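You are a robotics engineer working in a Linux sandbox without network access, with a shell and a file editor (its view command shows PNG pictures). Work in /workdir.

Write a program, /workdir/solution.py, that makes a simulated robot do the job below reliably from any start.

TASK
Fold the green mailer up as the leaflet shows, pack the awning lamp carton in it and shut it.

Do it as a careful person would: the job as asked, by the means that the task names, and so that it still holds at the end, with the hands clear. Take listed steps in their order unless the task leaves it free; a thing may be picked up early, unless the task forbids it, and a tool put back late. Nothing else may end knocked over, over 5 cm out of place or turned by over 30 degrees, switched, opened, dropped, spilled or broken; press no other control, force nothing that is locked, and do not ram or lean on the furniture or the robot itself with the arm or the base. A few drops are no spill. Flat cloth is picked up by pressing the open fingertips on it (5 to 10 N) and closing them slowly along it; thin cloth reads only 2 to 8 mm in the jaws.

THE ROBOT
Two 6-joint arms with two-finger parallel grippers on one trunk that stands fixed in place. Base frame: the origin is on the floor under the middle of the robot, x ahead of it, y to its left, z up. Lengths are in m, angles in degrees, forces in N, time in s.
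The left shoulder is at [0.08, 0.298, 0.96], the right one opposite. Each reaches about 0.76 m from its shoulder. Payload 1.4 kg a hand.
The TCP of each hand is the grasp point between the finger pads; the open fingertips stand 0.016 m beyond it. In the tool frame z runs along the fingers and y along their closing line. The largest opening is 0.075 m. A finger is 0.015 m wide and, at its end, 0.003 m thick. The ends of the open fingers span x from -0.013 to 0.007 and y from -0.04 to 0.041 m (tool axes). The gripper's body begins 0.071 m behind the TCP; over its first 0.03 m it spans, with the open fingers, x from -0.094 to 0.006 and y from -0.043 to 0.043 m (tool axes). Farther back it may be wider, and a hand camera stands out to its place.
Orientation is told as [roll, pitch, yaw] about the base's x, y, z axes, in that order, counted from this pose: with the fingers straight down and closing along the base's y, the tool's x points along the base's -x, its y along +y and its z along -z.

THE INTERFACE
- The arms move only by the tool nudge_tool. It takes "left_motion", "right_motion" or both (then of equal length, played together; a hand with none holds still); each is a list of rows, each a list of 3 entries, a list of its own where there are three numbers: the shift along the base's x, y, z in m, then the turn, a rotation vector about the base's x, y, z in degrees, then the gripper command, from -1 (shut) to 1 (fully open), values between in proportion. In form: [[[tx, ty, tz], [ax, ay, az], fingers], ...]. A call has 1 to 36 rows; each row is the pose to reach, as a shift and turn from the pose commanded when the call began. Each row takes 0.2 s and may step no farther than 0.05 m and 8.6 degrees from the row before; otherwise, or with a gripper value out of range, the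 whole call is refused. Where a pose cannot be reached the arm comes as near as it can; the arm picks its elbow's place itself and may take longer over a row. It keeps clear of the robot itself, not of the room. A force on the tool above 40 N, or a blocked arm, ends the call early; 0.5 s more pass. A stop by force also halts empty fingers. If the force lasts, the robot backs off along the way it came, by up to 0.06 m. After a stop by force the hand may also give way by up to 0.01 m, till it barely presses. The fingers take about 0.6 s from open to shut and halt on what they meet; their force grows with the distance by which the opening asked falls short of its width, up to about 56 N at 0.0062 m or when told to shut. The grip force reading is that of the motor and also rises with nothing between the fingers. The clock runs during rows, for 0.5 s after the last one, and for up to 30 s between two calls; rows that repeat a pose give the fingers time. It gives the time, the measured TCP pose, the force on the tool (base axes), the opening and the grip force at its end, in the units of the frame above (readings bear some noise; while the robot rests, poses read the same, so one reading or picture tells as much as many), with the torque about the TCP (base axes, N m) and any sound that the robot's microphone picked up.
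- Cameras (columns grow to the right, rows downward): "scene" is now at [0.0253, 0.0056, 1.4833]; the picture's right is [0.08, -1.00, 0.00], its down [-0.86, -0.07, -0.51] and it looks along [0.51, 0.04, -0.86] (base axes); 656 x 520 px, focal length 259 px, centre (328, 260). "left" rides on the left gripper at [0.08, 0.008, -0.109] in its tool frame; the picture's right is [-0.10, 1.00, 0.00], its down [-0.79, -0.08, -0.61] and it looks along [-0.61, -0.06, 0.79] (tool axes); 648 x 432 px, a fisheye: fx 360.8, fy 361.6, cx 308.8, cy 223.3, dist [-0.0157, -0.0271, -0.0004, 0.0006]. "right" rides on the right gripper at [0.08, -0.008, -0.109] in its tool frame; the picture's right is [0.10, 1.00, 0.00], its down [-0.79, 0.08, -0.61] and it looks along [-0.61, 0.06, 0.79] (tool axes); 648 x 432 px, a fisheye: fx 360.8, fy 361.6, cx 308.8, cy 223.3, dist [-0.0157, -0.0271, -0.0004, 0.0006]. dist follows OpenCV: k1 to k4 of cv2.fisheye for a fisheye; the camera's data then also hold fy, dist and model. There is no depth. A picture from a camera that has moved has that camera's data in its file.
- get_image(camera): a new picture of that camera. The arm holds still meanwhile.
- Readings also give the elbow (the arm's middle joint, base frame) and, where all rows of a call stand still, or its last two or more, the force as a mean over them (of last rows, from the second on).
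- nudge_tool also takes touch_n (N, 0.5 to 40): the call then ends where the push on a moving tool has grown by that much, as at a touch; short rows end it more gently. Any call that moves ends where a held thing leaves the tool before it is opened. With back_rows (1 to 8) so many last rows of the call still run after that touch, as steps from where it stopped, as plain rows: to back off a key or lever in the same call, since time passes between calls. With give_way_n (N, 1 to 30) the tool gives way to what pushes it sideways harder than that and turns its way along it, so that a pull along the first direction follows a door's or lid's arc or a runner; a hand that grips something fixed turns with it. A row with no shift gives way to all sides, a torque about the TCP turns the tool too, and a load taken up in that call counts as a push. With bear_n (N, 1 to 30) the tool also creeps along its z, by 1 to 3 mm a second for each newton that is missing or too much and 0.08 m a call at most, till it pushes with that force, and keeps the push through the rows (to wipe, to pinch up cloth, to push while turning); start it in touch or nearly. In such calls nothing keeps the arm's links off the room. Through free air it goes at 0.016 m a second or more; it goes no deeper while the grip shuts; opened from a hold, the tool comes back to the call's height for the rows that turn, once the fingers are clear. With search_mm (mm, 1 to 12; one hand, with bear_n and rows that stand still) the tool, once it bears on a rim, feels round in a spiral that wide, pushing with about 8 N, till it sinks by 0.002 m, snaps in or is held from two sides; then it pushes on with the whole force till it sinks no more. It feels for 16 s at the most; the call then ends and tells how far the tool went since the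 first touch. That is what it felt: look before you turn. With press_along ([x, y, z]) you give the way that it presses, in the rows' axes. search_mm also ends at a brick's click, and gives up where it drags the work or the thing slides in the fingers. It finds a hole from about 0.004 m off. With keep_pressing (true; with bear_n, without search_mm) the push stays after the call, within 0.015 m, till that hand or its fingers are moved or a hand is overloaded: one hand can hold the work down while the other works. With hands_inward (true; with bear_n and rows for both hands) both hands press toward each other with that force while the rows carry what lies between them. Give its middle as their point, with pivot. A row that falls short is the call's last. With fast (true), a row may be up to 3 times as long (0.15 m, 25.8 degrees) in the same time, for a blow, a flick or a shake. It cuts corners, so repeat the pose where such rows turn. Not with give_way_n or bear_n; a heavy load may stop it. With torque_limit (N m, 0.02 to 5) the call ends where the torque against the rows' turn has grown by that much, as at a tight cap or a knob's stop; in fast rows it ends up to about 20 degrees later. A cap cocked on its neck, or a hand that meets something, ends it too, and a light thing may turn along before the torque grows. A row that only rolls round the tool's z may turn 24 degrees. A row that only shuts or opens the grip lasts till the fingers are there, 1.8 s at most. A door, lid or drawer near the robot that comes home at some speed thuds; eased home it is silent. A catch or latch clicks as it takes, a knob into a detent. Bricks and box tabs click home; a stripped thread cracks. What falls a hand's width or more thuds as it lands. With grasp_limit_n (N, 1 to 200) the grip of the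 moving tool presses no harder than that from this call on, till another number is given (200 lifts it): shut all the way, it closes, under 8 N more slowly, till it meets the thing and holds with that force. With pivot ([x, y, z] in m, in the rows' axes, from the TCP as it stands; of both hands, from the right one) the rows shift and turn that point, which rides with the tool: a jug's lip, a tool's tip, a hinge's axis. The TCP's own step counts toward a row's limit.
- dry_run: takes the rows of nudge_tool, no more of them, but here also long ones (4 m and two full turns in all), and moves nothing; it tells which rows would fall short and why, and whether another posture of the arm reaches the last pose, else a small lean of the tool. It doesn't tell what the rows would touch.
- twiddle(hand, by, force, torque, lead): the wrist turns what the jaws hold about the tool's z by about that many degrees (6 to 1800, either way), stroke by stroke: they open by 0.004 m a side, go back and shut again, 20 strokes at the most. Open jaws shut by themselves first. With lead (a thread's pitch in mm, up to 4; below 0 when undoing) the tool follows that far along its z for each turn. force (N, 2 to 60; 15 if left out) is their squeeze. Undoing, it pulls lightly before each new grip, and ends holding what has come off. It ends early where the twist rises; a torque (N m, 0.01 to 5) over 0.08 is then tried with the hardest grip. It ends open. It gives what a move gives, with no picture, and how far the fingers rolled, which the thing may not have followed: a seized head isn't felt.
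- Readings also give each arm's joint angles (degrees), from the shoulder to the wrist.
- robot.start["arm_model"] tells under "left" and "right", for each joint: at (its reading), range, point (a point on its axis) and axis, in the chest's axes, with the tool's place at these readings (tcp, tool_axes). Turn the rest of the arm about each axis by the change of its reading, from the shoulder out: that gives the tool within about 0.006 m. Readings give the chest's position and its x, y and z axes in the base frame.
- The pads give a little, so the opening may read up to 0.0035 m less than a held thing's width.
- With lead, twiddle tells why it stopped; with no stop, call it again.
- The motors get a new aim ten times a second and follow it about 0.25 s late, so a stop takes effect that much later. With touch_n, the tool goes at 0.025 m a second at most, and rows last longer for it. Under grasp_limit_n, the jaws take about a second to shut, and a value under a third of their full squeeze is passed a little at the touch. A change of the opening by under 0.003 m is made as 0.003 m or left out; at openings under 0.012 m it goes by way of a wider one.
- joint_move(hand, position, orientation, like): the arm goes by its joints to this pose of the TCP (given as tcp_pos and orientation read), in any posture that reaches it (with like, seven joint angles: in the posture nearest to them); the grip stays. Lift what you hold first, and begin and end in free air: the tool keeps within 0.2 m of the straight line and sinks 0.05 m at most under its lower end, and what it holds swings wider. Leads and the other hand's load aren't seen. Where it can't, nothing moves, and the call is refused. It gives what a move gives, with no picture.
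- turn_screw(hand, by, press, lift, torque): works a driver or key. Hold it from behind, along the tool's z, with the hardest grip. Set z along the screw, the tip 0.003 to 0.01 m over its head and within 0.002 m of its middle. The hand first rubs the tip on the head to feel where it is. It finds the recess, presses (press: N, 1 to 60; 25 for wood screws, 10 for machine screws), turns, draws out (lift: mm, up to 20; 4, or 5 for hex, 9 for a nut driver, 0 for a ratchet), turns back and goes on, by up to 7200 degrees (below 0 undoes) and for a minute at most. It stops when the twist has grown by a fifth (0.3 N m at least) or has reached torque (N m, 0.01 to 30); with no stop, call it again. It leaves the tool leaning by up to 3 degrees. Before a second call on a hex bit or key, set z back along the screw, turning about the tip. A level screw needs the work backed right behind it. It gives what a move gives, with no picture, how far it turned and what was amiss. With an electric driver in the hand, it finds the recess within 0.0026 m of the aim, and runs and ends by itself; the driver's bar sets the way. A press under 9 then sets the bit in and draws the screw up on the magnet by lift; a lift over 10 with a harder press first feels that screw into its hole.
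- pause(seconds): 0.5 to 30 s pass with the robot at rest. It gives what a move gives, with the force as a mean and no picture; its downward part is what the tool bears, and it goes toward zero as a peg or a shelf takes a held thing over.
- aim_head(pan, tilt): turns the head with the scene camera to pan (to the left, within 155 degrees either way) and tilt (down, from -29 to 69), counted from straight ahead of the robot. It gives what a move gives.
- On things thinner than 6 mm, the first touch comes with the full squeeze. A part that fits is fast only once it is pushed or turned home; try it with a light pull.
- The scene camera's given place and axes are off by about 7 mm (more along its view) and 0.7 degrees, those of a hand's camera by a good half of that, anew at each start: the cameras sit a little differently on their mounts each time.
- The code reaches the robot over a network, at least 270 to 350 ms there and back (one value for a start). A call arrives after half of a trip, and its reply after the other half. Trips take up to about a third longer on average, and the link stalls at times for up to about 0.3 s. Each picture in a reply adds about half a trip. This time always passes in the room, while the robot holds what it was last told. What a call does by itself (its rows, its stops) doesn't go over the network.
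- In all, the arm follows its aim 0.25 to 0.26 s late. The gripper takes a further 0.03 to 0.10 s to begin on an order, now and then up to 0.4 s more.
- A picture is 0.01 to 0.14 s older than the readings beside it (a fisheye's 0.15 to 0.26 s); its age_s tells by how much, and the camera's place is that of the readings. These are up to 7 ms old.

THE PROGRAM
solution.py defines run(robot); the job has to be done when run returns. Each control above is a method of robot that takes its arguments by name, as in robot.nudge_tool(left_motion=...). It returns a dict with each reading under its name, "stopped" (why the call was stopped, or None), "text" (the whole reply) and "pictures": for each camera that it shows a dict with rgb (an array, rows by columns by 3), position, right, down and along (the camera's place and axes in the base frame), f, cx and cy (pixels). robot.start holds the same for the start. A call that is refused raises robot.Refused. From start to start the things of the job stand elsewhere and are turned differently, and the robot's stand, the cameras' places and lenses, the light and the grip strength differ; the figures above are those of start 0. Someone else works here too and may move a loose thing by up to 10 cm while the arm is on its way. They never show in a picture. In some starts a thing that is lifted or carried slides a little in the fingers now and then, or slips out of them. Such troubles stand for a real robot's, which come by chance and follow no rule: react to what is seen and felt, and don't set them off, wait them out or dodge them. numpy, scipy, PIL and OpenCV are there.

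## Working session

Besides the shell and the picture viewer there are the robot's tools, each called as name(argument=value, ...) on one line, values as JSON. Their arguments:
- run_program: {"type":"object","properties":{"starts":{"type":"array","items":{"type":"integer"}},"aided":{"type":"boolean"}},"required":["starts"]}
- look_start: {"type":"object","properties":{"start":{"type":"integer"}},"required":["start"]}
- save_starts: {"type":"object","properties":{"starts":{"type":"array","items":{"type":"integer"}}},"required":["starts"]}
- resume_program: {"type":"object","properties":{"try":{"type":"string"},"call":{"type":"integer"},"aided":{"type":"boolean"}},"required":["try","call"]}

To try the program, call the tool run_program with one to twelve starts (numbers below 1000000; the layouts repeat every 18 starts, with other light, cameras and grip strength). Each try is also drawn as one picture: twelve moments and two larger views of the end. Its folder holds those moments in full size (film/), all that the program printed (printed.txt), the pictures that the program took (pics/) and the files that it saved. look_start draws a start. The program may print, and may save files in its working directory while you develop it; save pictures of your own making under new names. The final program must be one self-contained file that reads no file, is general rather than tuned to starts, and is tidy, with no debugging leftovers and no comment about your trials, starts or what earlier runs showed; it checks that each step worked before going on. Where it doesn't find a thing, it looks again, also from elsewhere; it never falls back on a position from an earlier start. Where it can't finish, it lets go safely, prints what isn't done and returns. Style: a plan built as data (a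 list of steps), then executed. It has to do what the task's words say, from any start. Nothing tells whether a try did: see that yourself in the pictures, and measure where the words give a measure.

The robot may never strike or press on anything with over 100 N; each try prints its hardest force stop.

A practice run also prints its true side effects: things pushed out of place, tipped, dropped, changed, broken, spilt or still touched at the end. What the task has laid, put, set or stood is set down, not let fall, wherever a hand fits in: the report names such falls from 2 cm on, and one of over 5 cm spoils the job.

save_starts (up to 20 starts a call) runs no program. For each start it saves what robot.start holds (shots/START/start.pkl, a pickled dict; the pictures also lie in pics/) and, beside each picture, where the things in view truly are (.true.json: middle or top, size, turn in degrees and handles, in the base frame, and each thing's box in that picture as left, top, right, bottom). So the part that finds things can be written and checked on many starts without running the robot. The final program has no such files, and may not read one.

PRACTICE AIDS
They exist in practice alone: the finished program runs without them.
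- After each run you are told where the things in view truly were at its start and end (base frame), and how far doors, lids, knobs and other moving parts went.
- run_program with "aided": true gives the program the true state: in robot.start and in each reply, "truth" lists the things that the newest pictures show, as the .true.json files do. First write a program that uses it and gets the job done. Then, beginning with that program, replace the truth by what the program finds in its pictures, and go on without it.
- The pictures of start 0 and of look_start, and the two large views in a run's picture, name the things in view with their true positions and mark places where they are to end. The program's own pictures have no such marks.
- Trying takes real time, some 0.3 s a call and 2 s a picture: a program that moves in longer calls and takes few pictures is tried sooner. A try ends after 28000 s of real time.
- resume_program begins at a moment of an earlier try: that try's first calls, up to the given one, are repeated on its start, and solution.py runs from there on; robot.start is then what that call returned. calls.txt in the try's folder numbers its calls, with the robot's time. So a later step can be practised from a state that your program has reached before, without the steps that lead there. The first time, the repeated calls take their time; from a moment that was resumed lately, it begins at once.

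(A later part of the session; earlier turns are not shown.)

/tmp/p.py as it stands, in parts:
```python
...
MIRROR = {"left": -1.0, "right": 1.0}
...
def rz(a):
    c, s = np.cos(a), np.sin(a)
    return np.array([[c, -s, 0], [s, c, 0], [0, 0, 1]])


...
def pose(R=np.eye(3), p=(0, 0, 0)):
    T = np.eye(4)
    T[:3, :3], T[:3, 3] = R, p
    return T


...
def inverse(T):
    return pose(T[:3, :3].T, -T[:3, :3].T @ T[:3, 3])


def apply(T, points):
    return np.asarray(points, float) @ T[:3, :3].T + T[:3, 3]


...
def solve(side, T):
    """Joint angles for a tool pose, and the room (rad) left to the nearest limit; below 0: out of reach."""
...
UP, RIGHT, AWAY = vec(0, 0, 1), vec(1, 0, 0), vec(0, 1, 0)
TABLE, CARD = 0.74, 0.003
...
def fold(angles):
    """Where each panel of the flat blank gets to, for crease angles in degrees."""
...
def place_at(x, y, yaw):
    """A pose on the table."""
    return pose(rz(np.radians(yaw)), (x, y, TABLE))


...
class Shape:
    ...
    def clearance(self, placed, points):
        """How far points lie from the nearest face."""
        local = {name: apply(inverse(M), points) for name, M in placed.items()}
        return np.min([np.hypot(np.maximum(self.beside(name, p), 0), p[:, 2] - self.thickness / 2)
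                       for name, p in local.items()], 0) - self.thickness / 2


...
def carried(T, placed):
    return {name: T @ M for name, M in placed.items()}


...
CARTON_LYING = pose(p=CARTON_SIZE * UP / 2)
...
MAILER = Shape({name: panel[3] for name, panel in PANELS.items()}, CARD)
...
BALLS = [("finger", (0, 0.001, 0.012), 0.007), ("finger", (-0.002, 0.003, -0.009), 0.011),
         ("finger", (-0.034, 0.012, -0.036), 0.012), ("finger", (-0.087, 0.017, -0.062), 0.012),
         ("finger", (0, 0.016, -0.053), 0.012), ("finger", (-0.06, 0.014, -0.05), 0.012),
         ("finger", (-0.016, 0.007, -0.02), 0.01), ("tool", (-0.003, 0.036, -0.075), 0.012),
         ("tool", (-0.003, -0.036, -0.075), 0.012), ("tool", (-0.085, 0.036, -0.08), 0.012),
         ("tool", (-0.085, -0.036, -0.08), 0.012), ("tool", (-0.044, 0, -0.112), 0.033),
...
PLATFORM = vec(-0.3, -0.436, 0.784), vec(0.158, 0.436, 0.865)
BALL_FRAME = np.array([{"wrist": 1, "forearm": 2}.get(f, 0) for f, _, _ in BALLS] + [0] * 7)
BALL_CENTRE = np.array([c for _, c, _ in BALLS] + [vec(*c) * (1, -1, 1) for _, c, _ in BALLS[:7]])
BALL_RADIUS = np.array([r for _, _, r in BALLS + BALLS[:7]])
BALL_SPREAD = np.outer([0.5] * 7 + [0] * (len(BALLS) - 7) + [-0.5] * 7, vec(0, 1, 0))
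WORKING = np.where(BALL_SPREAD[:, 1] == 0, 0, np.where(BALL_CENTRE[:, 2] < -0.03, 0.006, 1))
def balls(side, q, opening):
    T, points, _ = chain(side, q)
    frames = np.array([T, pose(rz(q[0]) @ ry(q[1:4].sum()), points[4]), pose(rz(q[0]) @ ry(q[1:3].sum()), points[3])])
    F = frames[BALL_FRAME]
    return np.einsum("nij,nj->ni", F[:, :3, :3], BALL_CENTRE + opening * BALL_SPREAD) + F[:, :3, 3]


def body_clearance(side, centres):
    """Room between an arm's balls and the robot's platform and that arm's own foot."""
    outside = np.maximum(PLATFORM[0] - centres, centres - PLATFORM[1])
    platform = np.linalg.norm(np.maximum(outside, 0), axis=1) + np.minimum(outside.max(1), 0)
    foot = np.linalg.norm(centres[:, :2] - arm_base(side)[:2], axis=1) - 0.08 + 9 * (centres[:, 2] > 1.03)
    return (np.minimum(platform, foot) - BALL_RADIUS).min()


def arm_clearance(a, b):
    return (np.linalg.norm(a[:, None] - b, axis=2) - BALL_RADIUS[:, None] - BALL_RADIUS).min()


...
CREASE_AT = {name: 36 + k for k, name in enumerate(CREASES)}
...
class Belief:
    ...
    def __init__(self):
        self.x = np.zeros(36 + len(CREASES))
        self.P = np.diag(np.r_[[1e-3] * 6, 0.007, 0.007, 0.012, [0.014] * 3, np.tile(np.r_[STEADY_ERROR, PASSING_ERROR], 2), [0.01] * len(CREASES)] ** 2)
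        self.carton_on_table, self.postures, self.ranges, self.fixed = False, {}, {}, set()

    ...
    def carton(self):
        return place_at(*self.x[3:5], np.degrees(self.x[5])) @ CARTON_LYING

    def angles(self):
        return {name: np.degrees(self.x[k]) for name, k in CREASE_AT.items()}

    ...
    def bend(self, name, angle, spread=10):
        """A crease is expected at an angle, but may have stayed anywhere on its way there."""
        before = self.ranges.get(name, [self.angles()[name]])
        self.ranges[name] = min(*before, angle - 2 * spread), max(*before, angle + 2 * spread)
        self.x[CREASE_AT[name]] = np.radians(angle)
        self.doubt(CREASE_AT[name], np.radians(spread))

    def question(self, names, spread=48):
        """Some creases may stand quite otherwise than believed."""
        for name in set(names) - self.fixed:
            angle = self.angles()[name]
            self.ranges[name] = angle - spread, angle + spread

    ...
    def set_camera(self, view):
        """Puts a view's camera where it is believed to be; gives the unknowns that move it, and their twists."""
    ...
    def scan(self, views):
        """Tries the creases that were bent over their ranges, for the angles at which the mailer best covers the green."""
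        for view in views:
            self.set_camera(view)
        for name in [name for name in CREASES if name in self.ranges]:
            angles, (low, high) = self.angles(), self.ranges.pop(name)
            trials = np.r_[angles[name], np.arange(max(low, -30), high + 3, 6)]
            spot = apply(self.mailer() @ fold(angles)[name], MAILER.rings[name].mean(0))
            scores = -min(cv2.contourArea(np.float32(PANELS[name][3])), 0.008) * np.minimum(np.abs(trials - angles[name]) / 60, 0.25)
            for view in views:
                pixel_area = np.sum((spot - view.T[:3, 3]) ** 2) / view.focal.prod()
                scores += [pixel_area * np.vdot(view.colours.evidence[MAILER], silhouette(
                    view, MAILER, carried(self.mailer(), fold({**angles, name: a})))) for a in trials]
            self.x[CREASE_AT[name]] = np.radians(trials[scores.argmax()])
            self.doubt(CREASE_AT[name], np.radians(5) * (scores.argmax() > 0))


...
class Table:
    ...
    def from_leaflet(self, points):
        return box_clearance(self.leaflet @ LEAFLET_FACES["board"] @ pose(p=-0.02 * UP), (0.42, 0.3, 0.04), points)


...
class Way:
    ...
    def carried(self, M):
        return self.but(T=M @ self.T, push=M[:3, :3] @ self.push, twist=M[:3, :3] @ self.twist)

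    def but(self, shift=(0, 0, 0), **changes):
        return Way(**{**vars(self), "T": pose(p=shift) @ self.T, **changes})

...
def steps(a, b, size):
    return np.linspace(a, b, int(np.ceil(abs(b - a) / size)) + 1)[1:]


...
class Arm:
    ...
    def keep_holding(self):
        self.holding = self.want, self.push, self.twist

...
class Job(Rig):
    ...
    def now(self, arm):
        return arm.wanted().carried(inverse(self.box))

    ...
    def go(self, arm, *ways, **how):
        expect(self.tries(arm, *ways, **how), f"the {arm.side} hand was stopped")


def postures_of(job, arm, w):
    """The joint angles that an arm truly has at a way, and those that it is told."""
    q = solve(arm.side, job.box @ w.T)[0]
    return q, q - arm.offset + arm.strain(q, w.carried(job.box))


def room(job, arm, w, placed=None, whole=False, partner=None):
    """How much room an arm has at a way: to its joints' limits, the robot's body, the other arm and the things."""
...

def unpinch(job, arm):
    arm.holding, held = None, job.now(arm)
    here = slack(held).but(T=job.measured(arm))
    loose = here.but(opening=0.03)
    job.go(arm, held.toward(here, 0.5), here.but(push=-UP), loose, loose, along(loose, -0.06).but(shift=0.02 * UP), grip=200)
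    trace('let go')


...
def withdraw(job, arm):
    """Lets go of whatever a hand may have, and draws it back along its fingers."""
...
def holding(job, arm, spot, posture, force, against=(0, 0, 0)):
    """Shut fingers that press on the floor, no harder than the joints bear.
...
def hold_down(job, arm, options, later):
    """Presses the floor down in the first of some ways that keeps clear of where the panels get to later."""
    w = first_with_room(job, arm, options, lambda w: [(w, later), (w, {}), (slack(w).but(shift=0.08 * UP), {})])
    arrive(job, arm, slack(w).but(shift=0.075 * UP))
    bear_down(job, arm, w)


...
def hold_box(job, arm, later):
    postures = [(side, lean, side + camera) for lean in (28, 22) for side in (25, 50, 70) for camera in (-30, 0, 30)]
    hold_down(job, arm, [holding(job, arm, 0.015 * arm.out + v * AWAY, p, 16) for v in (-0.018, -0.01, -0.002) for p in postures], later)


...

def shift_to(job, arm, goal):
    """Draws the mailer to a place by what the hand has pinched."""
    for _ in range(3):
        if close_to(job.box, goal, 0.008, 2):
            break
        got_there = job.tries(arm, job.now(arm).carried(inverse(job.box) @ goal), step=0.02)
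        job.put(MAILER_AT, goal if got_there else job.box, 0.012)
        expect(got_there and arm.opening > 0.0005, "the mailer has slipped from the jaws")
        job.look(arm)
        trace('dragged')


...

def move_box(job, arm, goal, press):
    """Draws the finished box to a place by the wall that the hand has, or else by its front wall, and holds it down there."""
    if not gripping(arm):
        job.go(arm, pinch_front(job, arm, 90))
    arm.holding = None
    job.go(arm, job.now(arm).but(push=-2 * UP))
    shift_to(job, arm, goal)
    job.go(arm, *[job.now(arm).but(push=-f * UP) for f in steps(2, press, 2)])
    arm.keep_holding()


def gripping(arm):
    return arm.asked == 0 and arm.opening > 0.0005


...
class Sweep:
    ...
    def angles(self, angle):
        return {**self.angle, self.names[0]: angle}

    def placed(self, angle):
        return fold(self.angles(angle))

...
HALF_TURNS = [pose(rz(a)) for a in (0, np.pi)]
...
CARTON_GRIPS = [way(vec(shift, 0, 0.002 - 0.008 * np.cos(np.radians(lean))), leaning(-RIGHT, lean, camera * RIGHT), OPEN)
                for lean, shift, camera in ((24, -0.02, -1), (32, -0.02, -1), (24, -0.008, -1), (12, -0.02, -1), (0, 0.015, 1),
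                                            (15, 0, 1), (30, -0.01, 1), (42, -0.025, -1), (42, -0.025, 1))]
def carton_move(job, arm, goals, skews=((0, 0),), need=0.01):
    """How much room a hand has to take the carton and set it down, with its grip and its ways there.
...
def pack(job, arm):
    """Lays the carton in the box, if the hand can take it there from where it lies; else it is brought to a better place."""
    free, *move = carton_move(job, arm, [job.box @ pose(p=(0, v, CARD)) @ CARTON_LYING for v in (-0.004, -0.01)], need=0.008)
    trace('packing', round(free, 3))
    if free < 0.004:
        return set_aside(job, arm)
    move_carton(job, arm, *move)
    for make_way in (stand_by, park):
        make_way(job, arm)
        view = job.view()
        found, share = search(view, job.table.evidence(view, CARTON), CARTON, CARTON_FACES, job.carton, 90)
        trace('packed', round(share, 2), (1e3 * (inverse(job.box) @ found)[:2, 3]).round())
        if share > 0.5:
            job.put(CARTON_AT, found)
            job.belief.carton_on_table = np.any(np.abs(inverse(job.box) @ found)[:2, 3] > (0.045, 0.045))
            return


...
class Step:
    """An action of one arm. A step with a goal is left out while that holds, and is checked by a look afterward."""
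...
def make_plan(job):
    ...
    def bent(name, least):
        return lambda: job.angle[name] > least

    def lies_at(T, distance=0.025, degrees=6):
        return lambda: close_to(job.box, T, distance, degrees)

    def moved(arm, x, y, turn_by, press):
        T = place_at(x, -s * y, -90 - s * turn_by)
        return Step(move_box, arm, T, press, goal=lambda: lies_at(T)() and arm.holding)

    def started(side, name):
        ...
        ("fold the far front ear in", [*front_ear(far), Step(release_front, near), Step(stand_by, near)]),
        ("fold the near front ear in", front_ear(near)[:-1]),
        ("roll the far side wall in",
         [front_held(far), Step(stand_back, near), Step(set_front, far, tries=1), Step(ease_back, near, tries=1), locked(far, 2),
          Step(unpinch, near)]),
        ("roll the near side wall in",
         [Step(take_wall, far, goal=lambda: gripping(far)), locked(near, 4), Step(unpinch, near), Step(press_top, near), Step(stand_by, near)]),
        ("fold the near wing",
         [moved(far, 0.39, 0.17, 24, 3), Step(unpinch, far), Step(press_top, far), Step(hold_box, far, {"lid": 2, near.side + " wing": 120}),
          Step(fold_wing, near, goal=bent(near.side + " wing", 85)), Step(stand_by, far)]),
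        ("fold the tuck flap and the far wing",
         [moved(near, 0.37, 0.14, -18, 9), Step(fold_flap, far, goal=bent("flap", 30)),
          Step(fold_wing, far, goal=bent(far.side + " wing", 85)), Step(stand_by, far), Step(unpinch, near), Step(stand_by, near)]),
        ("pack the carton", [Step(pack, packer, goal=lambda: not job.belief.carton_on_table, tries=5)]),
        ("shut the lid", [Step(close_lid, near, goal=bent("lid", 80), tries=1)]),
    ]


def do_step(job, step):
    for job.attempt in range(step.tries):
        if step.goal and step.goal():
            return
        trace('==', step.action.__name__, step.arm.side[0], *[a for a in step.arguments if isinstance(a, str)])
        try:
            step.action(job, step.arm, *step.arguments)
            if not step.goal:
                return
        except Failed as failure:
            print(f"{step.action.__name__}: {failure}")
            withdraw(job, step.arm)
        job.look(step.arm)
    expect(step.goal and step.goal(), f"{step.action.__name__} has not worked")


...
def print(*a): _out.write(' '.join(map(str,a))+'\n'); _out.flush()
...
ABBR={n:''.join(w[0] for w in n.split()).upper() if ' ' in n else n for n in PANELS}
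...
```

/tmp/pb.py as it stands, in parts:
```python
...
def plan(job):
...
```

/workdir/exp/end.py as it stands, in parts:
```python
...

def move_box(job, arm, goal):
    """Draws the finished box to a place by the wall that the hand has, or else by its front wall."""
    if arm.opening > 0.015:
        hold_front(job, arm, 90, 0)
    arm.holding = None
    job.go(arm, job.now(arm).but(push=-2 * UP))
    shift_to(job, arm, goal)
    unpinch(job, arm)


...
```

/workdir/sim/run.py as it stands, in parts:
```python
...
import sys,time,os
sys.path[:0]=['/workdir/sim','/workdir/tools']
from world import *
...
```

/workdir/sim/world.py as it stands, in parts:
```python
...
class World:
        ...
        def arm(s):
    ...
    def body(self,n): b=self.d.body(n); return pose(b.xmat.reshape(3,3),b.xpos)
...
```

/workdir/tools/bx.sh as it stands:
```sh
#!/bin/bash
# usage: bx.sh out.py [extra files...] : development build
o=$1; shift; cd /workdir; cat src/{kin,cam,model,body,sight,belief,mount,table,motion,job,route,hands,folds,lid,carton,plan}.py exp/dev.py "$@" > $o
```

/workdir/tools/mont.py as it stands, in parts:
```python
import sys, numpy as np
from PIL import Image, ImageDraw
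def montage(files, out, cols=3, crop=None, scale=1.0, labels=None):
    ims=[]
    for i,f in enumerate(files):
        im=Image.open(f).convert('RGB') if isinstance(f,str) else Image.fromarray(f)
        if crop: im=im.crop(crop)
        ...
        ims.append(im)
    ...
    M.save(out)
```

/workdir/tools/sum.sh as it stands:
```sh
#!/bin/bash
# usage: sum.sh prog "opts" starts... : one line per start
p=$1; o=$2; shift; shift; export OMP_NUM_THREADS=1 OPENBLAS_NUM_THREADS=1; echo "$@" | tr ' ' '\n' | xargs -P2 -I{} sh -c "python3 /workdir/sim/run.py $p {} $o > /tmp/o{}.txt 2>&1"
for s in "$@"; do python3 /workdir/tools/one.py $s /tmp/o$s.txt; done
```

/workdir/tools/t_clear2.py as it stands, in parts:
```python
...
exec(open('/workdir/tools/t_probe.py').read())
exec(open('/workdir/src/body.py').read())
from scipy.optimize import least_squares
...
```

View /workdir/out/film.png

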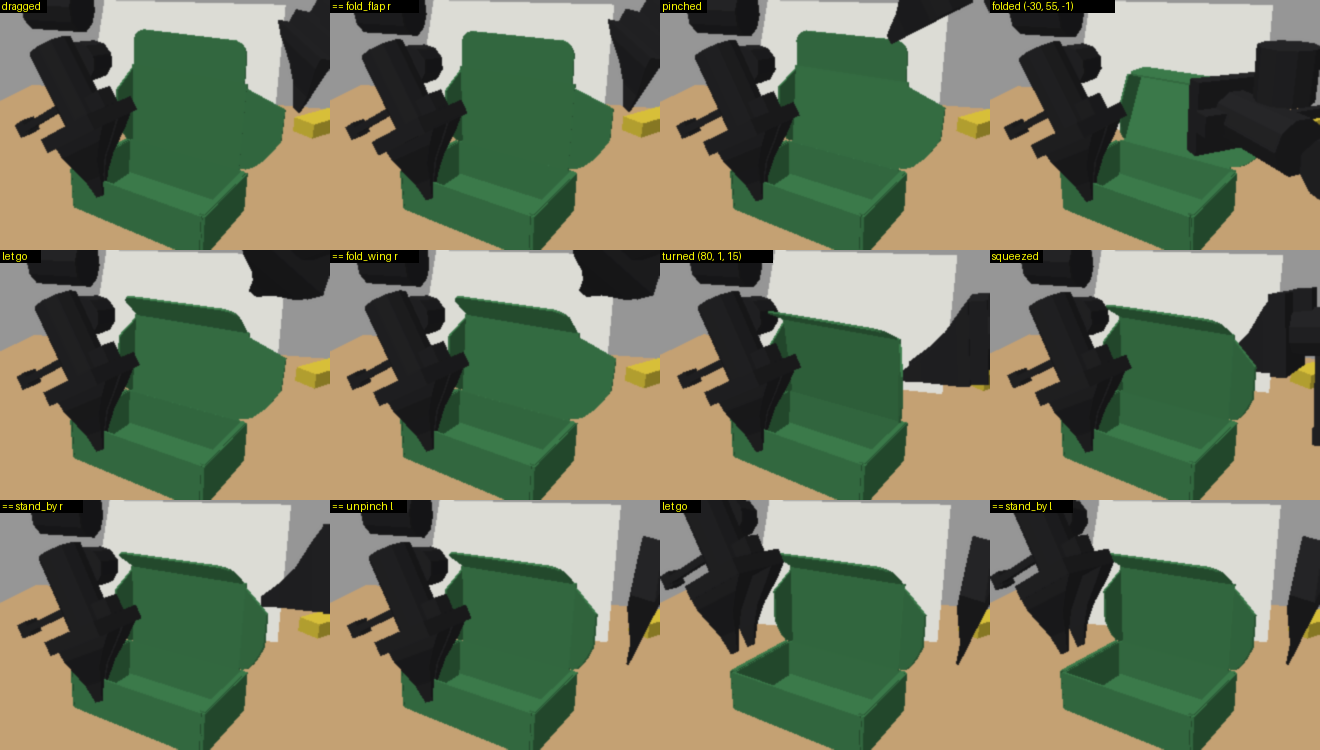

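```bash
cd /workdir; python3 - <<'E'
import sys; sys.path.insert(0,'/workdir/tools'); from ed import sub
sub('src/body.py',('("finger", (-0.016, 0.007, -0.02), 0.01), ("tool", (-0.003, 0.036, -0.075), 0.012),','("finger", (-0.016, 0.007, -0.02), 0.01), ("finger", (0, 0.008, -0.032), 0.011), ("tool", (-0.003, 0.036, -0.075), 0.012),'),
("[0] * 7)","[0] * 8)"),("in BALLS[:7]])\nBALL_RADIUS","in BALLS[:8]])\nBALL_RADIUS"),("BALLS + BALLS[:7]","BALLS + BALLS[:8]"),("[0.5] * 7 + [0] * (len(BALLS) - 7) + [-0.5] * 7","[0.5] * 8 + [0] * (len(BALLS) - 8) + [-0.5] * 8"))
sub('src/hands.py',('''def move_box(job, arm, goal, press):
    """Draws the finished box to a place by the wall that the hand has, or else by its front wall, and holds it down there."""''','''def move_box(job, arm, goal):
    """Draws the finished box to a place by the wall that the hand has, or else by its front wall."""'''),
('''    job.go(arm, *[job.now(arm).but(push=-f * UP) for f in steps(2, press, 2)])
    arm.keep_holding()
''','''    unpinch(job, arm)
'''))
sub('src/plan.py',('''    def moved(arm, x, y, turn_by, press):
        T = place_at(x, -s * y, -90 - s * turn_by)
        return Step(move_box, arm, T, press, goal=lambda: lies_at(T)() and arm.holding)
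''','''    def moved(arm, x, y, turn_by):
        T = place_at(x, -s * y, -90 - s * turn_by)
        return Step(move_box, arm, T, goal=lambda: lies_at(T)() and not gripping(arm))
'''),
('''[moved(far, 0.39, 0.17, 24, 3), Step(unpinch, far), Step(press_top, far),''','''[moved(far, 0.39, 0.17, 24), Step(press_top, far),'''),
('''         [moved(near, 0.37, 0.14, -18, 9), Step(fold_flap, far, goal=bent("flap", 30)),
          Step(fold_wing, far, goal=bent(far.side + " wing", 85)), Step(stand_by, far), Step(unpinch, near), Step(stand_by, near)]),''',
'''         [moved(near, 0.37, 0.14, -18), Step(hold_box, near, {"lid": 4, "flap": 55, far.side + " wing": 120}),
          Step(fold_flap, far, goal=bent("flap", 30)), Step(fold_wing, far, goal=bent(far.side + " wing", 85)),
          Step(stand_by, far), Step(stand_by, near)]),'''))
E
cat > /tmp/x.py <<'E'
def hold_box(job,arm,later):
    for lid in (-8,4):
        R=[]
        for u in (0.015,0.035,0.05,0.065):
         for v in (-0.035,-0.025,-0.015):
          for lean in (16,22,28,34):
            for side in (25,50,70,90):
              for cam in (-90,-60,-30,0,30,60,90,180):
                w=holding(job,arm,u*arm.out+v*AWAY,(side,lean,side+cam),16)
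                R.append((round(float(room(job,arm,w,fold({**job.angle,**later,'lid':lid,'flap':55}))),3),u,v,lean,side,cam,round(-w.push[2])))
        print(lid,sorted(R)[::-1][:14]); print(lid,sorted(r for r in R if r[1]==0.035)[::-1][:4])
    raise KeyError
E
tools/bx.sh /tmp/p.py /tmp/x.py; python3 sim/run.py /tmp/p.py 7 frm=11 upto=12 recover=0 film=0 | grep "^-\?[048] " | tr -d ' ' | cut -c1-550
```

```text
-8[(0.005,0.065,-0.015,16,25,60,16),(0.005,0.05,-0.015,16,25,60,16),(0.005,0.035,-0.015,16,25,60,16),(0.005,0.015,-0.015,16,25,60,16),(0.004,0.065,-0.015,28,25,30,16),(0.004,0.05,-0.015,28,25,30,16),(0.004,0.05,-0.025,22,50,30,16),(0.004,0.035,-0.015,34,25,0,16),(0.004,0.035,-0.015,28,25,30,16),(0.004,0.035,-0.025,22,50,30,16),(0.004,0.015,-0.015,34,50,0,16),(0.004,0.015,-0.015,34,25,0,16),(0.004,0.015,-0.015,28,25,30,16),(0.004,0.015,-0.025,22,50,30,16)]
-8[(0.005,0.035,-0.015,16,25,60,16),(0.004,0.035,-0.015,34,25,0,16),(0.004,0.035,-0.015,28,25,30,16),(0.004,0.035,-0.025,22,50,30,16)]
4[(0.003,0.035,-0.015,28,90,180,16),(0.003,0.035,-0.025,28,90,180,16),(0.003,0.035,-0.035,28,90,180,16),(0.002,0.065,-0.015,28,25,60,16),(0.002,0.05,-0.015,28,25,60,16),(0.002,0.035,-0.015,34,90,180,15),(0.002,0.035,-0.015,28,25,60,16),(0.002,0.015,-0.015,28,25,60,16),(0.001,0.035,-0.025,34,90,180,15),(-0.0,0.065,-0.015,22,90,180,16),(-0.0,0.065,-0.025,22,90,180,16),(-0.0,0.065,-0.035,22,90,180,16),(-0.0,0.035,-0.035,34,90,180,16),(-0.001,0.065,-0.015,28,25,90,15)]
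4[(0.003,0.035,-0.015,28,90,180,16),(0.003,0.035,-0.025,28,90,180,16),(0.003,0.035,-0.035,28,90,180,16),(0.002,0.035,-0.015,34,90,180,15)]
```

```bash
cd /workdir; cat >> exp/dev.py <<'E'
def why(job,arm,w,placed):
    other=job.other(arm); q,told=postures_of(job,arm,w); c=balls(arm.side,q,w.opening); r=BALL_RADIUS-WORKING; P=apply(inverse(job.box),c)
    near=min((float((MAILER.clearance({n:M},P)-r).min()),ABBR[n],int((MAILER.clearance({n:M},P)-r).argmin())) for n,M in placed.items())
    return dict(q=np.degrees(told).round().astype(int).tolist(),body=round(body_clearance(arm.side,balls(arm.side,told,w.opening))*1e3),arm=round(arm_clearance(c,balls(other.side,other.joints+other.offset,other.opening))*1e3),leaf=round((job.table.from_leaflet(c)-BALL_RADIUS).min()*1e3),card=(round(near[0]*1e3),*near[1:]))
E
cat > /tmp/x.py <<'E'
def hold_box(job,arm,later):
    for u,v,lean,side,cam in ((0.035,-.015,16,25,60),(0.035,-.025,28,90,180),(0.035,-.025,28,90,0),(0.05,-.025,28,70,0),(0.05,-.025,22,50,30),(0.015,-.018,28,25,-30),(0.05,-.025,28,70,60)):
        w=holding(job,arm,u*arm.out+v*AWAY,(side,lean,side+cam),16); print('W',u,v,lean,side,cam,why(job,arm,w,fold({**job.angle,**later})))
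    raise KeyError
E
tools/bx.sh /tmp/p.py /tmp/x.py; python3 sim/run.py /tmp/p.py 7 frm=11 upto=12 recover=0 film=0 | grep "^W " | cut -c1-250
```

```text
W 0.035 -0.015 16 25 60 {'q': [-27, 27, 49, -82, 7, 78], 'body': 85, 'arm': 136, 'leaf': 297, 'card': (-26, 'flap', 19)}
W 0.035 -0.025 28 90 180 {'q': [0, 45, 28, -63, 19, -68], 'body': 155, 'arm': 195, 'leaf': 209, 'card': (3, 'LO', 5)}
W 0.035 -0.025 28 90 0 {'q': [-14, 34, 34, -63, 26, 97], 'body': 125, 'arm': 175, 'leaf': 255, 'card': (-30, 'flap', 19)}
W 0.05 -0.025 28 70 0 {'q': [-11, 31, 42, -73, 25, 77], 'body': 129, 'arm': 192, 'leaf': 271, 'card': (-25, 'flap', 19)}
W 0.05 -0.025 22 50 30 {'q': [-17, 25, 51, -82, 17, 82], 'body': 93, 'arm': 183, 'leaf': 294, 'card': (-22, 'flap', 19)}
W 0.015 -0.018 28 25 -30 {'q': [-18, 27, 52, -95, 10, -7], 'body': 15, 'arm': 178, 'leaf': 267, 'card': (-30, 'flap', 18)}
W 0.05 -0.025 28 70 60 {'q': [-8, 27, 52, -76, 24, 142], 'body': 64, 'arm': 238, 'leaf': 239, 'card': (-9, 'LO', 9)}
```

```bash
cd /workdir; python3 - <<'E'
import sys; sys.path.insert(0,'/workdir/tools'); from ed import sub
sub('src/hands.py',('''    postures = [(side, lean, side + camera) for lean in (28, 22) for side in (25, 50, 70) for camera in (-30, 0, 30)]
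    hold_down(job, arm, [holding(job, arm, 0.015 * arm.out + v * AWAY, p, 16) for v in (-0.018, -0.01, -0.002) for p in postures], later)
''','''    postures = [(side, lean, side + camera) for lean in (28, 22) for side in (25, 50, 70, 90) for camera in (-30, 0, 30, 180)]
    spots = [u * arm.out + v * AWAY for u, v in ((0.015, -0.018), (0.015, -0.01), (0.025, -0.025))]
    hold_down(job, arm, [holding(job, arm, spot, posture, 16) for spot in spots for posture in postures], later)
'''))
sub('src/belief.py',('''        before = self.ranges.get(name, [self.angles()[name]])
''','''        before = self.ranges.get(name, [self.angles()[name]])
        self.unbent.setdefault(name, self.x[CREASE_AT[name]])
'''),('self.carton_on_table, self.postures, self.ranges, self.fixed = False, {}, {}, set()','self.carton_on_table, self.postures, self.ranges, self.unbent, self.fixed = False, {}, {}, {}, set()'),
('''    def question(self''','''    def take_back(self):
        """The creases that were to be bent since the last look are more likely to have stayed."""
        for name in self.ranges.keys() & self.unbent.keys():
            self.x[CREASE_AT[name]] = self.unbent[name]

    def question(self'''),
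('''        for view in views:
            self.set_camera(view)
        for name in [''','''        self.unbent = {}
        for view in views:
            self.set_camera(view)
        for name in ['''))
sub('src/plan.py',("            withdraw(job, step.arm)\n","            withdraw(job, step.arm)\n            job.belief.take_back()\n"))
E
tools/bx.sh /tmp/p.py; python3 sim/run.py /tmp/p.py 7 frm=11 recover=0 "view=dict(eye=(.3,-.45,.35),at=(.0,.02,.13),f=420)" keep=20 | grep -v "^    look" | cut -c1-170 | head -52
```

```text
      plan left right 0.0 [(0.345, 0.17, -90), (0.41, 0.17, -90)]
STAGE 11 fold the tuck flap and the far wing
== move_box l [320] 620s @391,164,-65  front=90 back=90 LFE=90 LBE=90 LO=90 LT=90 LI=90 LW=104 RFE=90 RBE=90 RO=90 RT=90 RI=90 RW=-4
  pinched [326] 633s @390,164,-65 l[-53,-68,42]w2 
  dragged [331] 637s @368,141,-108 tilt(1, 2) l[-53,-67,42]w2 
  let go [332] 640s @369,141,-108 l[-82,-65,113]w30 
== hold_box l [334] 640s @369,141,-108  
      option 96 -0.001
  holds [341] 656s @378,160,-106 l[-12,-4,17]w0 lid=-5 LW=110
== fold_flap r [341] 656s @378,160,-106  
  pinched [347] 664s @377,175,-109 l[2,-2,8]w0 r[84,109,226]w0 front=86 lid=-9 LW=124
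fold_flap: the jaws have missed the card
== fold_flap r [350] 667s @375,176,-110  flap=4
  pinched [355] 675s @376,178,-109 l[6,-6,7]w0 r[69,126,219]w0 back=86 lid=-14 LW=103 RW=-0
fold_flap: the jaws have missed the card
fold the tuck flap and the far wing: fold_flap has not worked
  RECOVER [358] 677s @375,179,-109 l[6,-5,6]w0 r[115,133,254]w16 
d")
    ~~~~~~^^^^^^^^^^^^^^^^^^^^^^^^^^^^^^^^^^^^^^^^^^^^^^^^^^^^^^^^^^^^^^^^^^^^^
  File "/tmp/p.py", line 921, in expect
    raise Failed(otherwise)
Failed: fold_flap has not worked

During handling of the above exception, another exception occurred:

Traceback (most recent call last):
  File "/tmp/p.py", line 2265, in run
    try: _run(Spy(robot))
         ~~~~^^^^^^^^^^^^
  File "/tmp/p.py", line 2159, in run
    while plan and do_stage(job, *plan[0]):
                   ~~~~~~~~^^^^^^^^^^^^^^^
  File "/tmp/p.py", line 2150, in do_stage
    recover(job)
    ~~~~~~~^^^^^
  File "/tmp/p.py", line 2261, in recover
    if D.recovered>(SIM.P.get('recover',9) if SIM else globals().get('RECOVERIES',4)): raise KeyError('too many failures')
                                                                                       ^^^^^^^^^^^^^^^^^^^^^^^^^^^^^^^^^^^
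KeyError: 'too many failures'

END front=85 back=86 lid=-16 flap=4 LO=90 LI=90 LW=103 RO=90 RI=90 RW=-1 carton [157,478,16] 66 677s

sim 678 real 14 {'k': 1.11, 'mu_f': 0.61, 'mu_c': 0.48, 'sett': 0.58}
```

```bash
cd /workdir; python3 - <<'E'
import sys; sys.path.insert(0,'/workdir/tools'); from ed import sub
sub('src/hands.py',('''    postures = [(side, lean, side + camera) for lean in (28, 22) for side in (25, 50, 70, 90) for camera in (-30, 0, 30, 180)]
    spots = [u * arm.out + v * AWAY for u, v in ((0.015, -0.018), (0.015, -0.01), (0.025, -0.025))]
    hold_down(job, arm, [holding(job, arm, spot, posture, 16) for spot in spots for posture in postures], later)
''','''    postures = [(side, lean, side + camera) for lean in (28, 22) for side in (25, 50, 70) for camera in (-30, 0, 30)]
    hold_down(job, arm, [holding(job, arm, 0.015 * arm.out + v * AWAY, p, 16) for v in (-0.018, -0.01, -0.002) for p in postures], later)
'''),
('''def move_box(job, arm, goal):
    """Draws the finished box to a place by the wall that the hand has, or else by its front wall."""''','''def move_box(job, arm, goal, press):
    """Draws the finished box to a place by the wall that the hand has, or else by its front wall, and holds it down there."""'''),
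('''    shift_to(job, arm, goal)
    unpinch(job, arm)
''','''    shift_to(job, arm, goal)
    job.go(arm, *[job.now(arm).but(push=-f * UP) for f in steps(2, press, 2)])
    arm.keep_holding()
'''))
sub('src/plan.py',('''    def moved(arm, x, y, turn_by):
        T = place_at(x, -s * y, -90 - s * turn_by)
        return Step(move_box, arm, T, goal=lambda: lies_at(T)() and not gripping(arm))
''','''    def moved(arm, x, y, turn_by, press):
        T = place_at(x, -s * y, -90 - s * turn_by)
        return Step(move_box, arm, T, press, goal=lambda: lies_at(T)() and arm.holding)
'''),
('''[moved(far, 0.39, 0.17, 24), Step(press_top, far),''','''[moved(far, 0.39, 0.17, 24, 3), Step(unpinch, far), Step(press_top, far),'''),
('''         [moved(near, 0.37, 0.14, -18), Step(hold_box, near, {"lid": 4, "flap": 55, far.side + " wing": 120}),
          Step(fold_flap, far, goal=bent("flap", 30)), Step(fold_wing, far, goal=bent(far.side + " wing", 85)),
          Step(stand_by, far), Step(stand_by, near)]),''','''         [moved(near, 0.37, 0.14, -18, 11), Step(fold_flap, far, goal=bent("flap", 30)),
          Step(fold_wing, far, goal=bent(far.side + " wing", 85), tries=3), Step(stand_by, far), Step(unpinch, near), Step(stand_by, near)]),'''))
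E
tools/bx.sh /tmp/p.py; python3 sim/run.py /tmp/p.py 7 frm=11 recover=0 noslip=20 "view=dict(eye=(.3,-.45,.35),at=(.0,.02,.13),f=420)" keep=20 | grep -v "^    look" | cut -c1-170 | head -52
```

```text
      plan left right 0.0 [(0.345, 0.17, -90), (0.41, 0.17, -90)]
STAGE 11 fold the tuck flap and the far wing
== move_box l [320] 620s @391,164,-65  front=90 back=90 LFE=90 LBE=90 LO=90 LT=90 LI=90 LW=104 RFE=90 RBE=90 RO=90 RT=90 RI=90 RW=-4
  pinched [326] 633s @390,164,-65 l[-53,-68,42]w2 
  dragged [331] 637s @369,140,-108 tilt(1, 2) l[-53,-67,42]w2 
== fold_flap r [334] 640s @366,141,-108  
  pinched [340] 649s @366,147,-108 l[-55,-66,35]w2 r[68,78,249]w2 lid=-4 flap=7 RW=-0
  folded (-30, 55, -1) [341] 654s @378,143,-109 l[-54,-67,35]w2 r[68,78,181]w2 back=84 lid=-22 flap=116
  let go [343] 659s @368,147,-108 l[-55,-66,34]w2 r[119,50,267]w30 back=90 lid=-7 flap=54
== fold_wing r [345] 659s @367,147,-108  
  turned (80, 1, 15) [349] 669s @367,151,-107 tilt(1, 1) l[-56,-65,32]w2 r[100,60,142]w47 lid=3 RW=79
  squeezed [350] 673s @371,157,-106 tilt(1, 1) l[-56,-65,31]w2 r[90,72,143]w7 lid=-5 RW=155
== stand_by r [354] 686s @364,147,-109 tilt(1, 2)  LW=101 RW=97
== unpinch l [355] 692s @363,146,-109 tilt(1, 2)  
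  let go [356] 694s @365,145,-109 l[-84,-66,104]w30 
== stand_by l [356] 694s @365,145,-109  
STAGE 12 pack the carton
== pack r [357] 699s @365,145,-109  
      packing -0.157
      aside -0.054
== pack r [364] 711s @365,145,-109  
      packing -0.071
      aside 0.014
  taken [369] 719s @365,145,-109 r[150,406,18]w60 
  set [374] 728s @365,145,-109 r[410,101,16]w52 
== pack r [377] 730s @365,145,-109  
      packing -0.01
      aside 0.025
  taken [382] 738s @365,145,-109 r[405,104,12]w52 
  set [387] 746s @365,145,-109 r[362,109,12]w52 
== pack r [390] 748s @365,145,-109  
      packing -0.01
      aside 0.028
  taken [395] 755s @365,145,-109 r[361,109,13]w52 
  set [400] 762s @365,145,-109 r[360,110,13]w52 
== pack r [403] 764s @365,145,-109  
      packing -0.01
      aside 0.029
  taken [408] 771s @365,145,-109 r[360,110,13]w52 
  set [413] 778s @365,145,-109 r[359,111,13]w52 
pack the carton: pack has not worked
  RECOVER [416] 780s @365,145,-109 r[359,112,72]w62 
worked")
    ~~~~~~^^^^^^^^^^^^^^^^^^^^^^^^^^^^^^^^^^^^^^^^^^^^^^^^^^^^^^^^^^^^^^^^^^^^^
  File "/tmp/p.py", line 921, in expect
    raise Failed(otherwise)
Failed: pack has not worked

During handling of the above exception, another exception occurred:

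Traceback (most recent call last):
  File "/tmp/p.py", line 2264, in run
```

```bash
cd /workdir; cat > /tmp/x.py <<'E'
def pack(job,arm):
    print('W',{k:round(job.angle[k]) for k in ('lid','flap','left wing','right wing')})
    for k,grip in enumerate(CARTON_GRIPS):
        for H in HALF_TURNS:
            w=grip.but(opening=0.062).carried(pose(p=(0,-0.01,CARD))@CARTON_LYING@H)
            if solve(arm.side,job.box@w.T)[1]>-0.2: print('W',k,[str(why(job,arm,w.but(shift=h*UP),fold(job.angle))[k]).replace(' ','') for h,k in ((0,'q'),(0,'card'),(0.06,'card'))],round(room(job,arm,w),3))
    raise KeyError
E
tools/bx.sh /tmp/p.py /tmp/x.py; python3 sim/run.py /tmp/p.py 7 frm=12 recover=0 film=0 | grep "^W " | cut -c1-250
```

```text
W {'lid': -5, 'flap': 57, 'left wing': 97, 'right wing': 100}
W 0 ['[55,51,-11,-66,-6,-17]', "(-9,'flap',18)", "(17,'flap',12)"] 0.043
W 1 ['[54,46,2,-81,-9,-16]', "(-8,'flap',18)", "(8,'RW',9)"] 0.049
W 2 ['[55,54,-16,-63,-6,-16]', "(-8,'flap',18)", "(17,'flap',12)"] 0.039
W 3 ['[56,65,-38,-40,-3,-17]', "(-5,'flap',18)", "(17,'flap',18)"] 0.019
W 7 ['[53,42,17,-101,-12,-16]', "(-8,'flap',18)", "(-9,'RW',9)"] 0.035
```

```bash
cd /workdir; python3 - <<'E'
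import sys; sys.path.insert(0,'/workdir/tools'); from ed import sub
sub('src/carton.py',('''    free, *move = carton_move(job, arm, [job.box @ pose(p=(0, v, CARD)) @ CARTON_LYING for v in (-0.004, -0.01)], need=0.008)
''','''    places = [pose(rz(-MIRROR[arm.side] * np.radians(turned)), (0, v, CARD)) for turned, v in ((0, -0.004), (0, -0.01), (9, -0.005), (18, 0))]
    free, *move = carton_move(job, arm, [job.box @ T @ CARTON_LYING for T in places], need=0.008)
'''),("    if free < 0.004:\n","    if free < 0.004 - 0.003 * job.attempt:\n"))
E
tools/bx.sh /tmp/p.py; python3 sim/run.py /tmp/p.py 7 frm=12 recover=0 "view=dict(eye=(.3,-.45,.35),at=(.0,.02,.13),f=420)" keep=20 | cut -c1-170 | head -52; tools/sum.sh /tmp/p.py "film=0 recover=1 upto=6" 1 8
```

```text
      plan left right 0.0 [(0.345, 0.17, -90), (0.41, 0.17, -90)]
STAGE 12 pack the carton
== pack r [357] 699s @365,145,-109  front=90 back=90 lid=-4 flap=56 LFE=90 LBE=90 LO=90 LT=90 LI=90 LW=101 RFE=90 RBE=90 RO=90 RT=90 RI=90 RW=96
      packing -0.157
      aside -0.054
    look 359 r [531,143] box[0,-2]+0 carton[-4,1]+0 r[-3,-1,-2]  
    look 362 r [531,150] box[0,-2]+0 carton[-2,3]+0 r[-3,1,-2]  
== pack r [364] 711s @365,145,-109  
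      packing -0.071
      aside 0.014
    look 365 r [531,160] box[0,-2]+0 carton[-4,2]+0 r[-3,-2,-1]  
  taken [369] 719s @365,145,-109 r[150,405,18]w60 
    look 371 r [469,233] box[1,-2]+0 r[-1,0,1]  
  set [374] 728s @365,145,-109 r[410,101,16]w52 
    look 375 r [615,401] box[2,-2]+0 carton[3,2]+0 r[-4,0,-1]  
== pack r [377] 730s @365,145,-109  
      packing 0.002
    look 378 r [596,312] box[2,-2]+0 carton[3,3]-0 r[-4,-1,-1]  
  taken [382] 737s @365,145,-109 r[404,104,13]w52 
    look 384 r [300,257] box[2,-2]-0 r[-2,1,-1]  MOVED
   TEXT 388 right hand SHORT: row 9 (row 9: right: out of reach [ 57.  77. -76. -33.  -1.  -3.]; short by 0.000 m and 0.0 degrees)
   TEXT 389 right hand SHORT: row 1 (row 1: right: out of reach [ 57.  77. -76. -35.  -1.  -3.]; short by 0.000 m and 0.0 degrees)
   TEXT 390 right hand SHORT: row 1 (row 1: right: out of reach [ 58.  77. -76. -37.  -1.  -4.]; short by 0.000 m and 0.0 degrees)
   TEXT 391 right hand SHORT: row 1 (row 1: right: out of reach [ 58.  77. -76. -36.  -1.  -4.]; short by 0.000 m and 0.0 degrees)
    look 391 r [283,204] box[1,-2]+0 r[-1,2,-1]  MOVED
   TEXT 394 right hand SHORT: row 1 (row 1: right: out of reach [ 58.  77. -76. -36.  -1.  -4.]; short by 0.000 m and 0.0 degrees)
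   TEXT 395 right hand SHORT: row 1 (row 1: right: out of reach [ 58.  77. -76. -36.  -1.  -4.]; short by 0.000 m and 0.0 degrees)
    look 396 r [479,217] box[1,-2]-0 r[-2,2,1] RW:99/89 MOVED
pack: the carton has slipped from the jaws
    look 399 r [655,441] box[1,-3]-0 carton[2,1]+0 r[-4,3,-3] RW:99/89 
== pack r [401] 761s @454,255,-88  lid=-7 RW=89
      packing -0.006
      aside 0.032
    look 402 r [612,393] box[1,-3]-0 carton[2,1]+0 r[-3,2,-2] RW:98/89 
  taken [406] 768s @454,255,-88 r[379,-12,17]w52 
    look 408 r [481,169] box[1,-3]-0 r[-3,3,0] RW:99/89 
  set [411] 777s @454,255,-88 r[482,-123,17]w52 
    look 412 r [581,328] box[1,-3]-0 carton[0,3]+0 r[-3,2,-1] RW:99/89 
== pack r [414] 779s @454,255,-88  
      packing -0.005
    look 415 r [528,321] box[1,-3]-0 carton[0,3]-0 r[-3,2,-1] RW:100/89 
  taken [419] 787s @454,255,-88 r[481,-127,18]w52 
   TEXT 421 right hand SHORT: row 19 (row 19: right: out of reach [ 51.  74. -67. -48. -16. -21.]; short by 0.000 m and 0.0 degrees)
   TEXT 422 right hand SHORT: row 1 (row 1: right: out of reach [ 51.  74. -68. -47. -16. -21.]; short by 0.000 m and 0.0 degrees)
    look 422 r [336,144] box[1,-3]-0 r[-1,2,0]  
   TEXT 425 right hand SHORT: row 1 (row 1: right: out of reach [ 50.  79. -74. -44. -19. -23.]; short by 0.000 m and 0.0 degrees)
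   TEXT 426 right hand SHORT: row 1 (row 1: right: out of reach [ 50.  81. -76. -47. -19. -23.]; short by 0.000 m and 0.0 degrees)
   TEXT 427 right hand SHORT: row 1 (row 1: right: out of reach [ 50.  81. -74. -49. -19. -23.]; short by 0.000 m and 0.0 degrees)
   TEXT 428 right hand SHORT: row 1 (row 1: right: out of reach [ 50.  85. -76. -48. -18. -23.]; short by 0.000 m and 0.0 degrees)
   TEXT 429 right hand SHORT: row 1 (row 1: right: out of reach [ 50.  85. -76. -50. -18. -23.]; short by 0.000 m and 0.0 degrees)
  set [429] 800s @459,263,-85 r[28,-13,41]w52 RW=98
   TEXT 430 right hand SHORT: row 1 (row 1: right: out of reach [ 50.  82. -76. -47. -18. -23.]; short by 0.000 m and 0.0 degrees)
1 FAIL lid=-4 flap=2 LW=-2 RW=-5 carton [426,115,16] -112 470s | raise the back wall: raise_back has not worked | raise the back wall: raise_back has not worked | KeyError: 'too many failures' 
8 FAIL lid=-5 flap=0 LW=0 RW=0 carton [403,351,16] 133 442s | raise the back wall: raise_back has not worked | raise the back wall: raise_back has not worked | KeyError: 'too many failures' 
```

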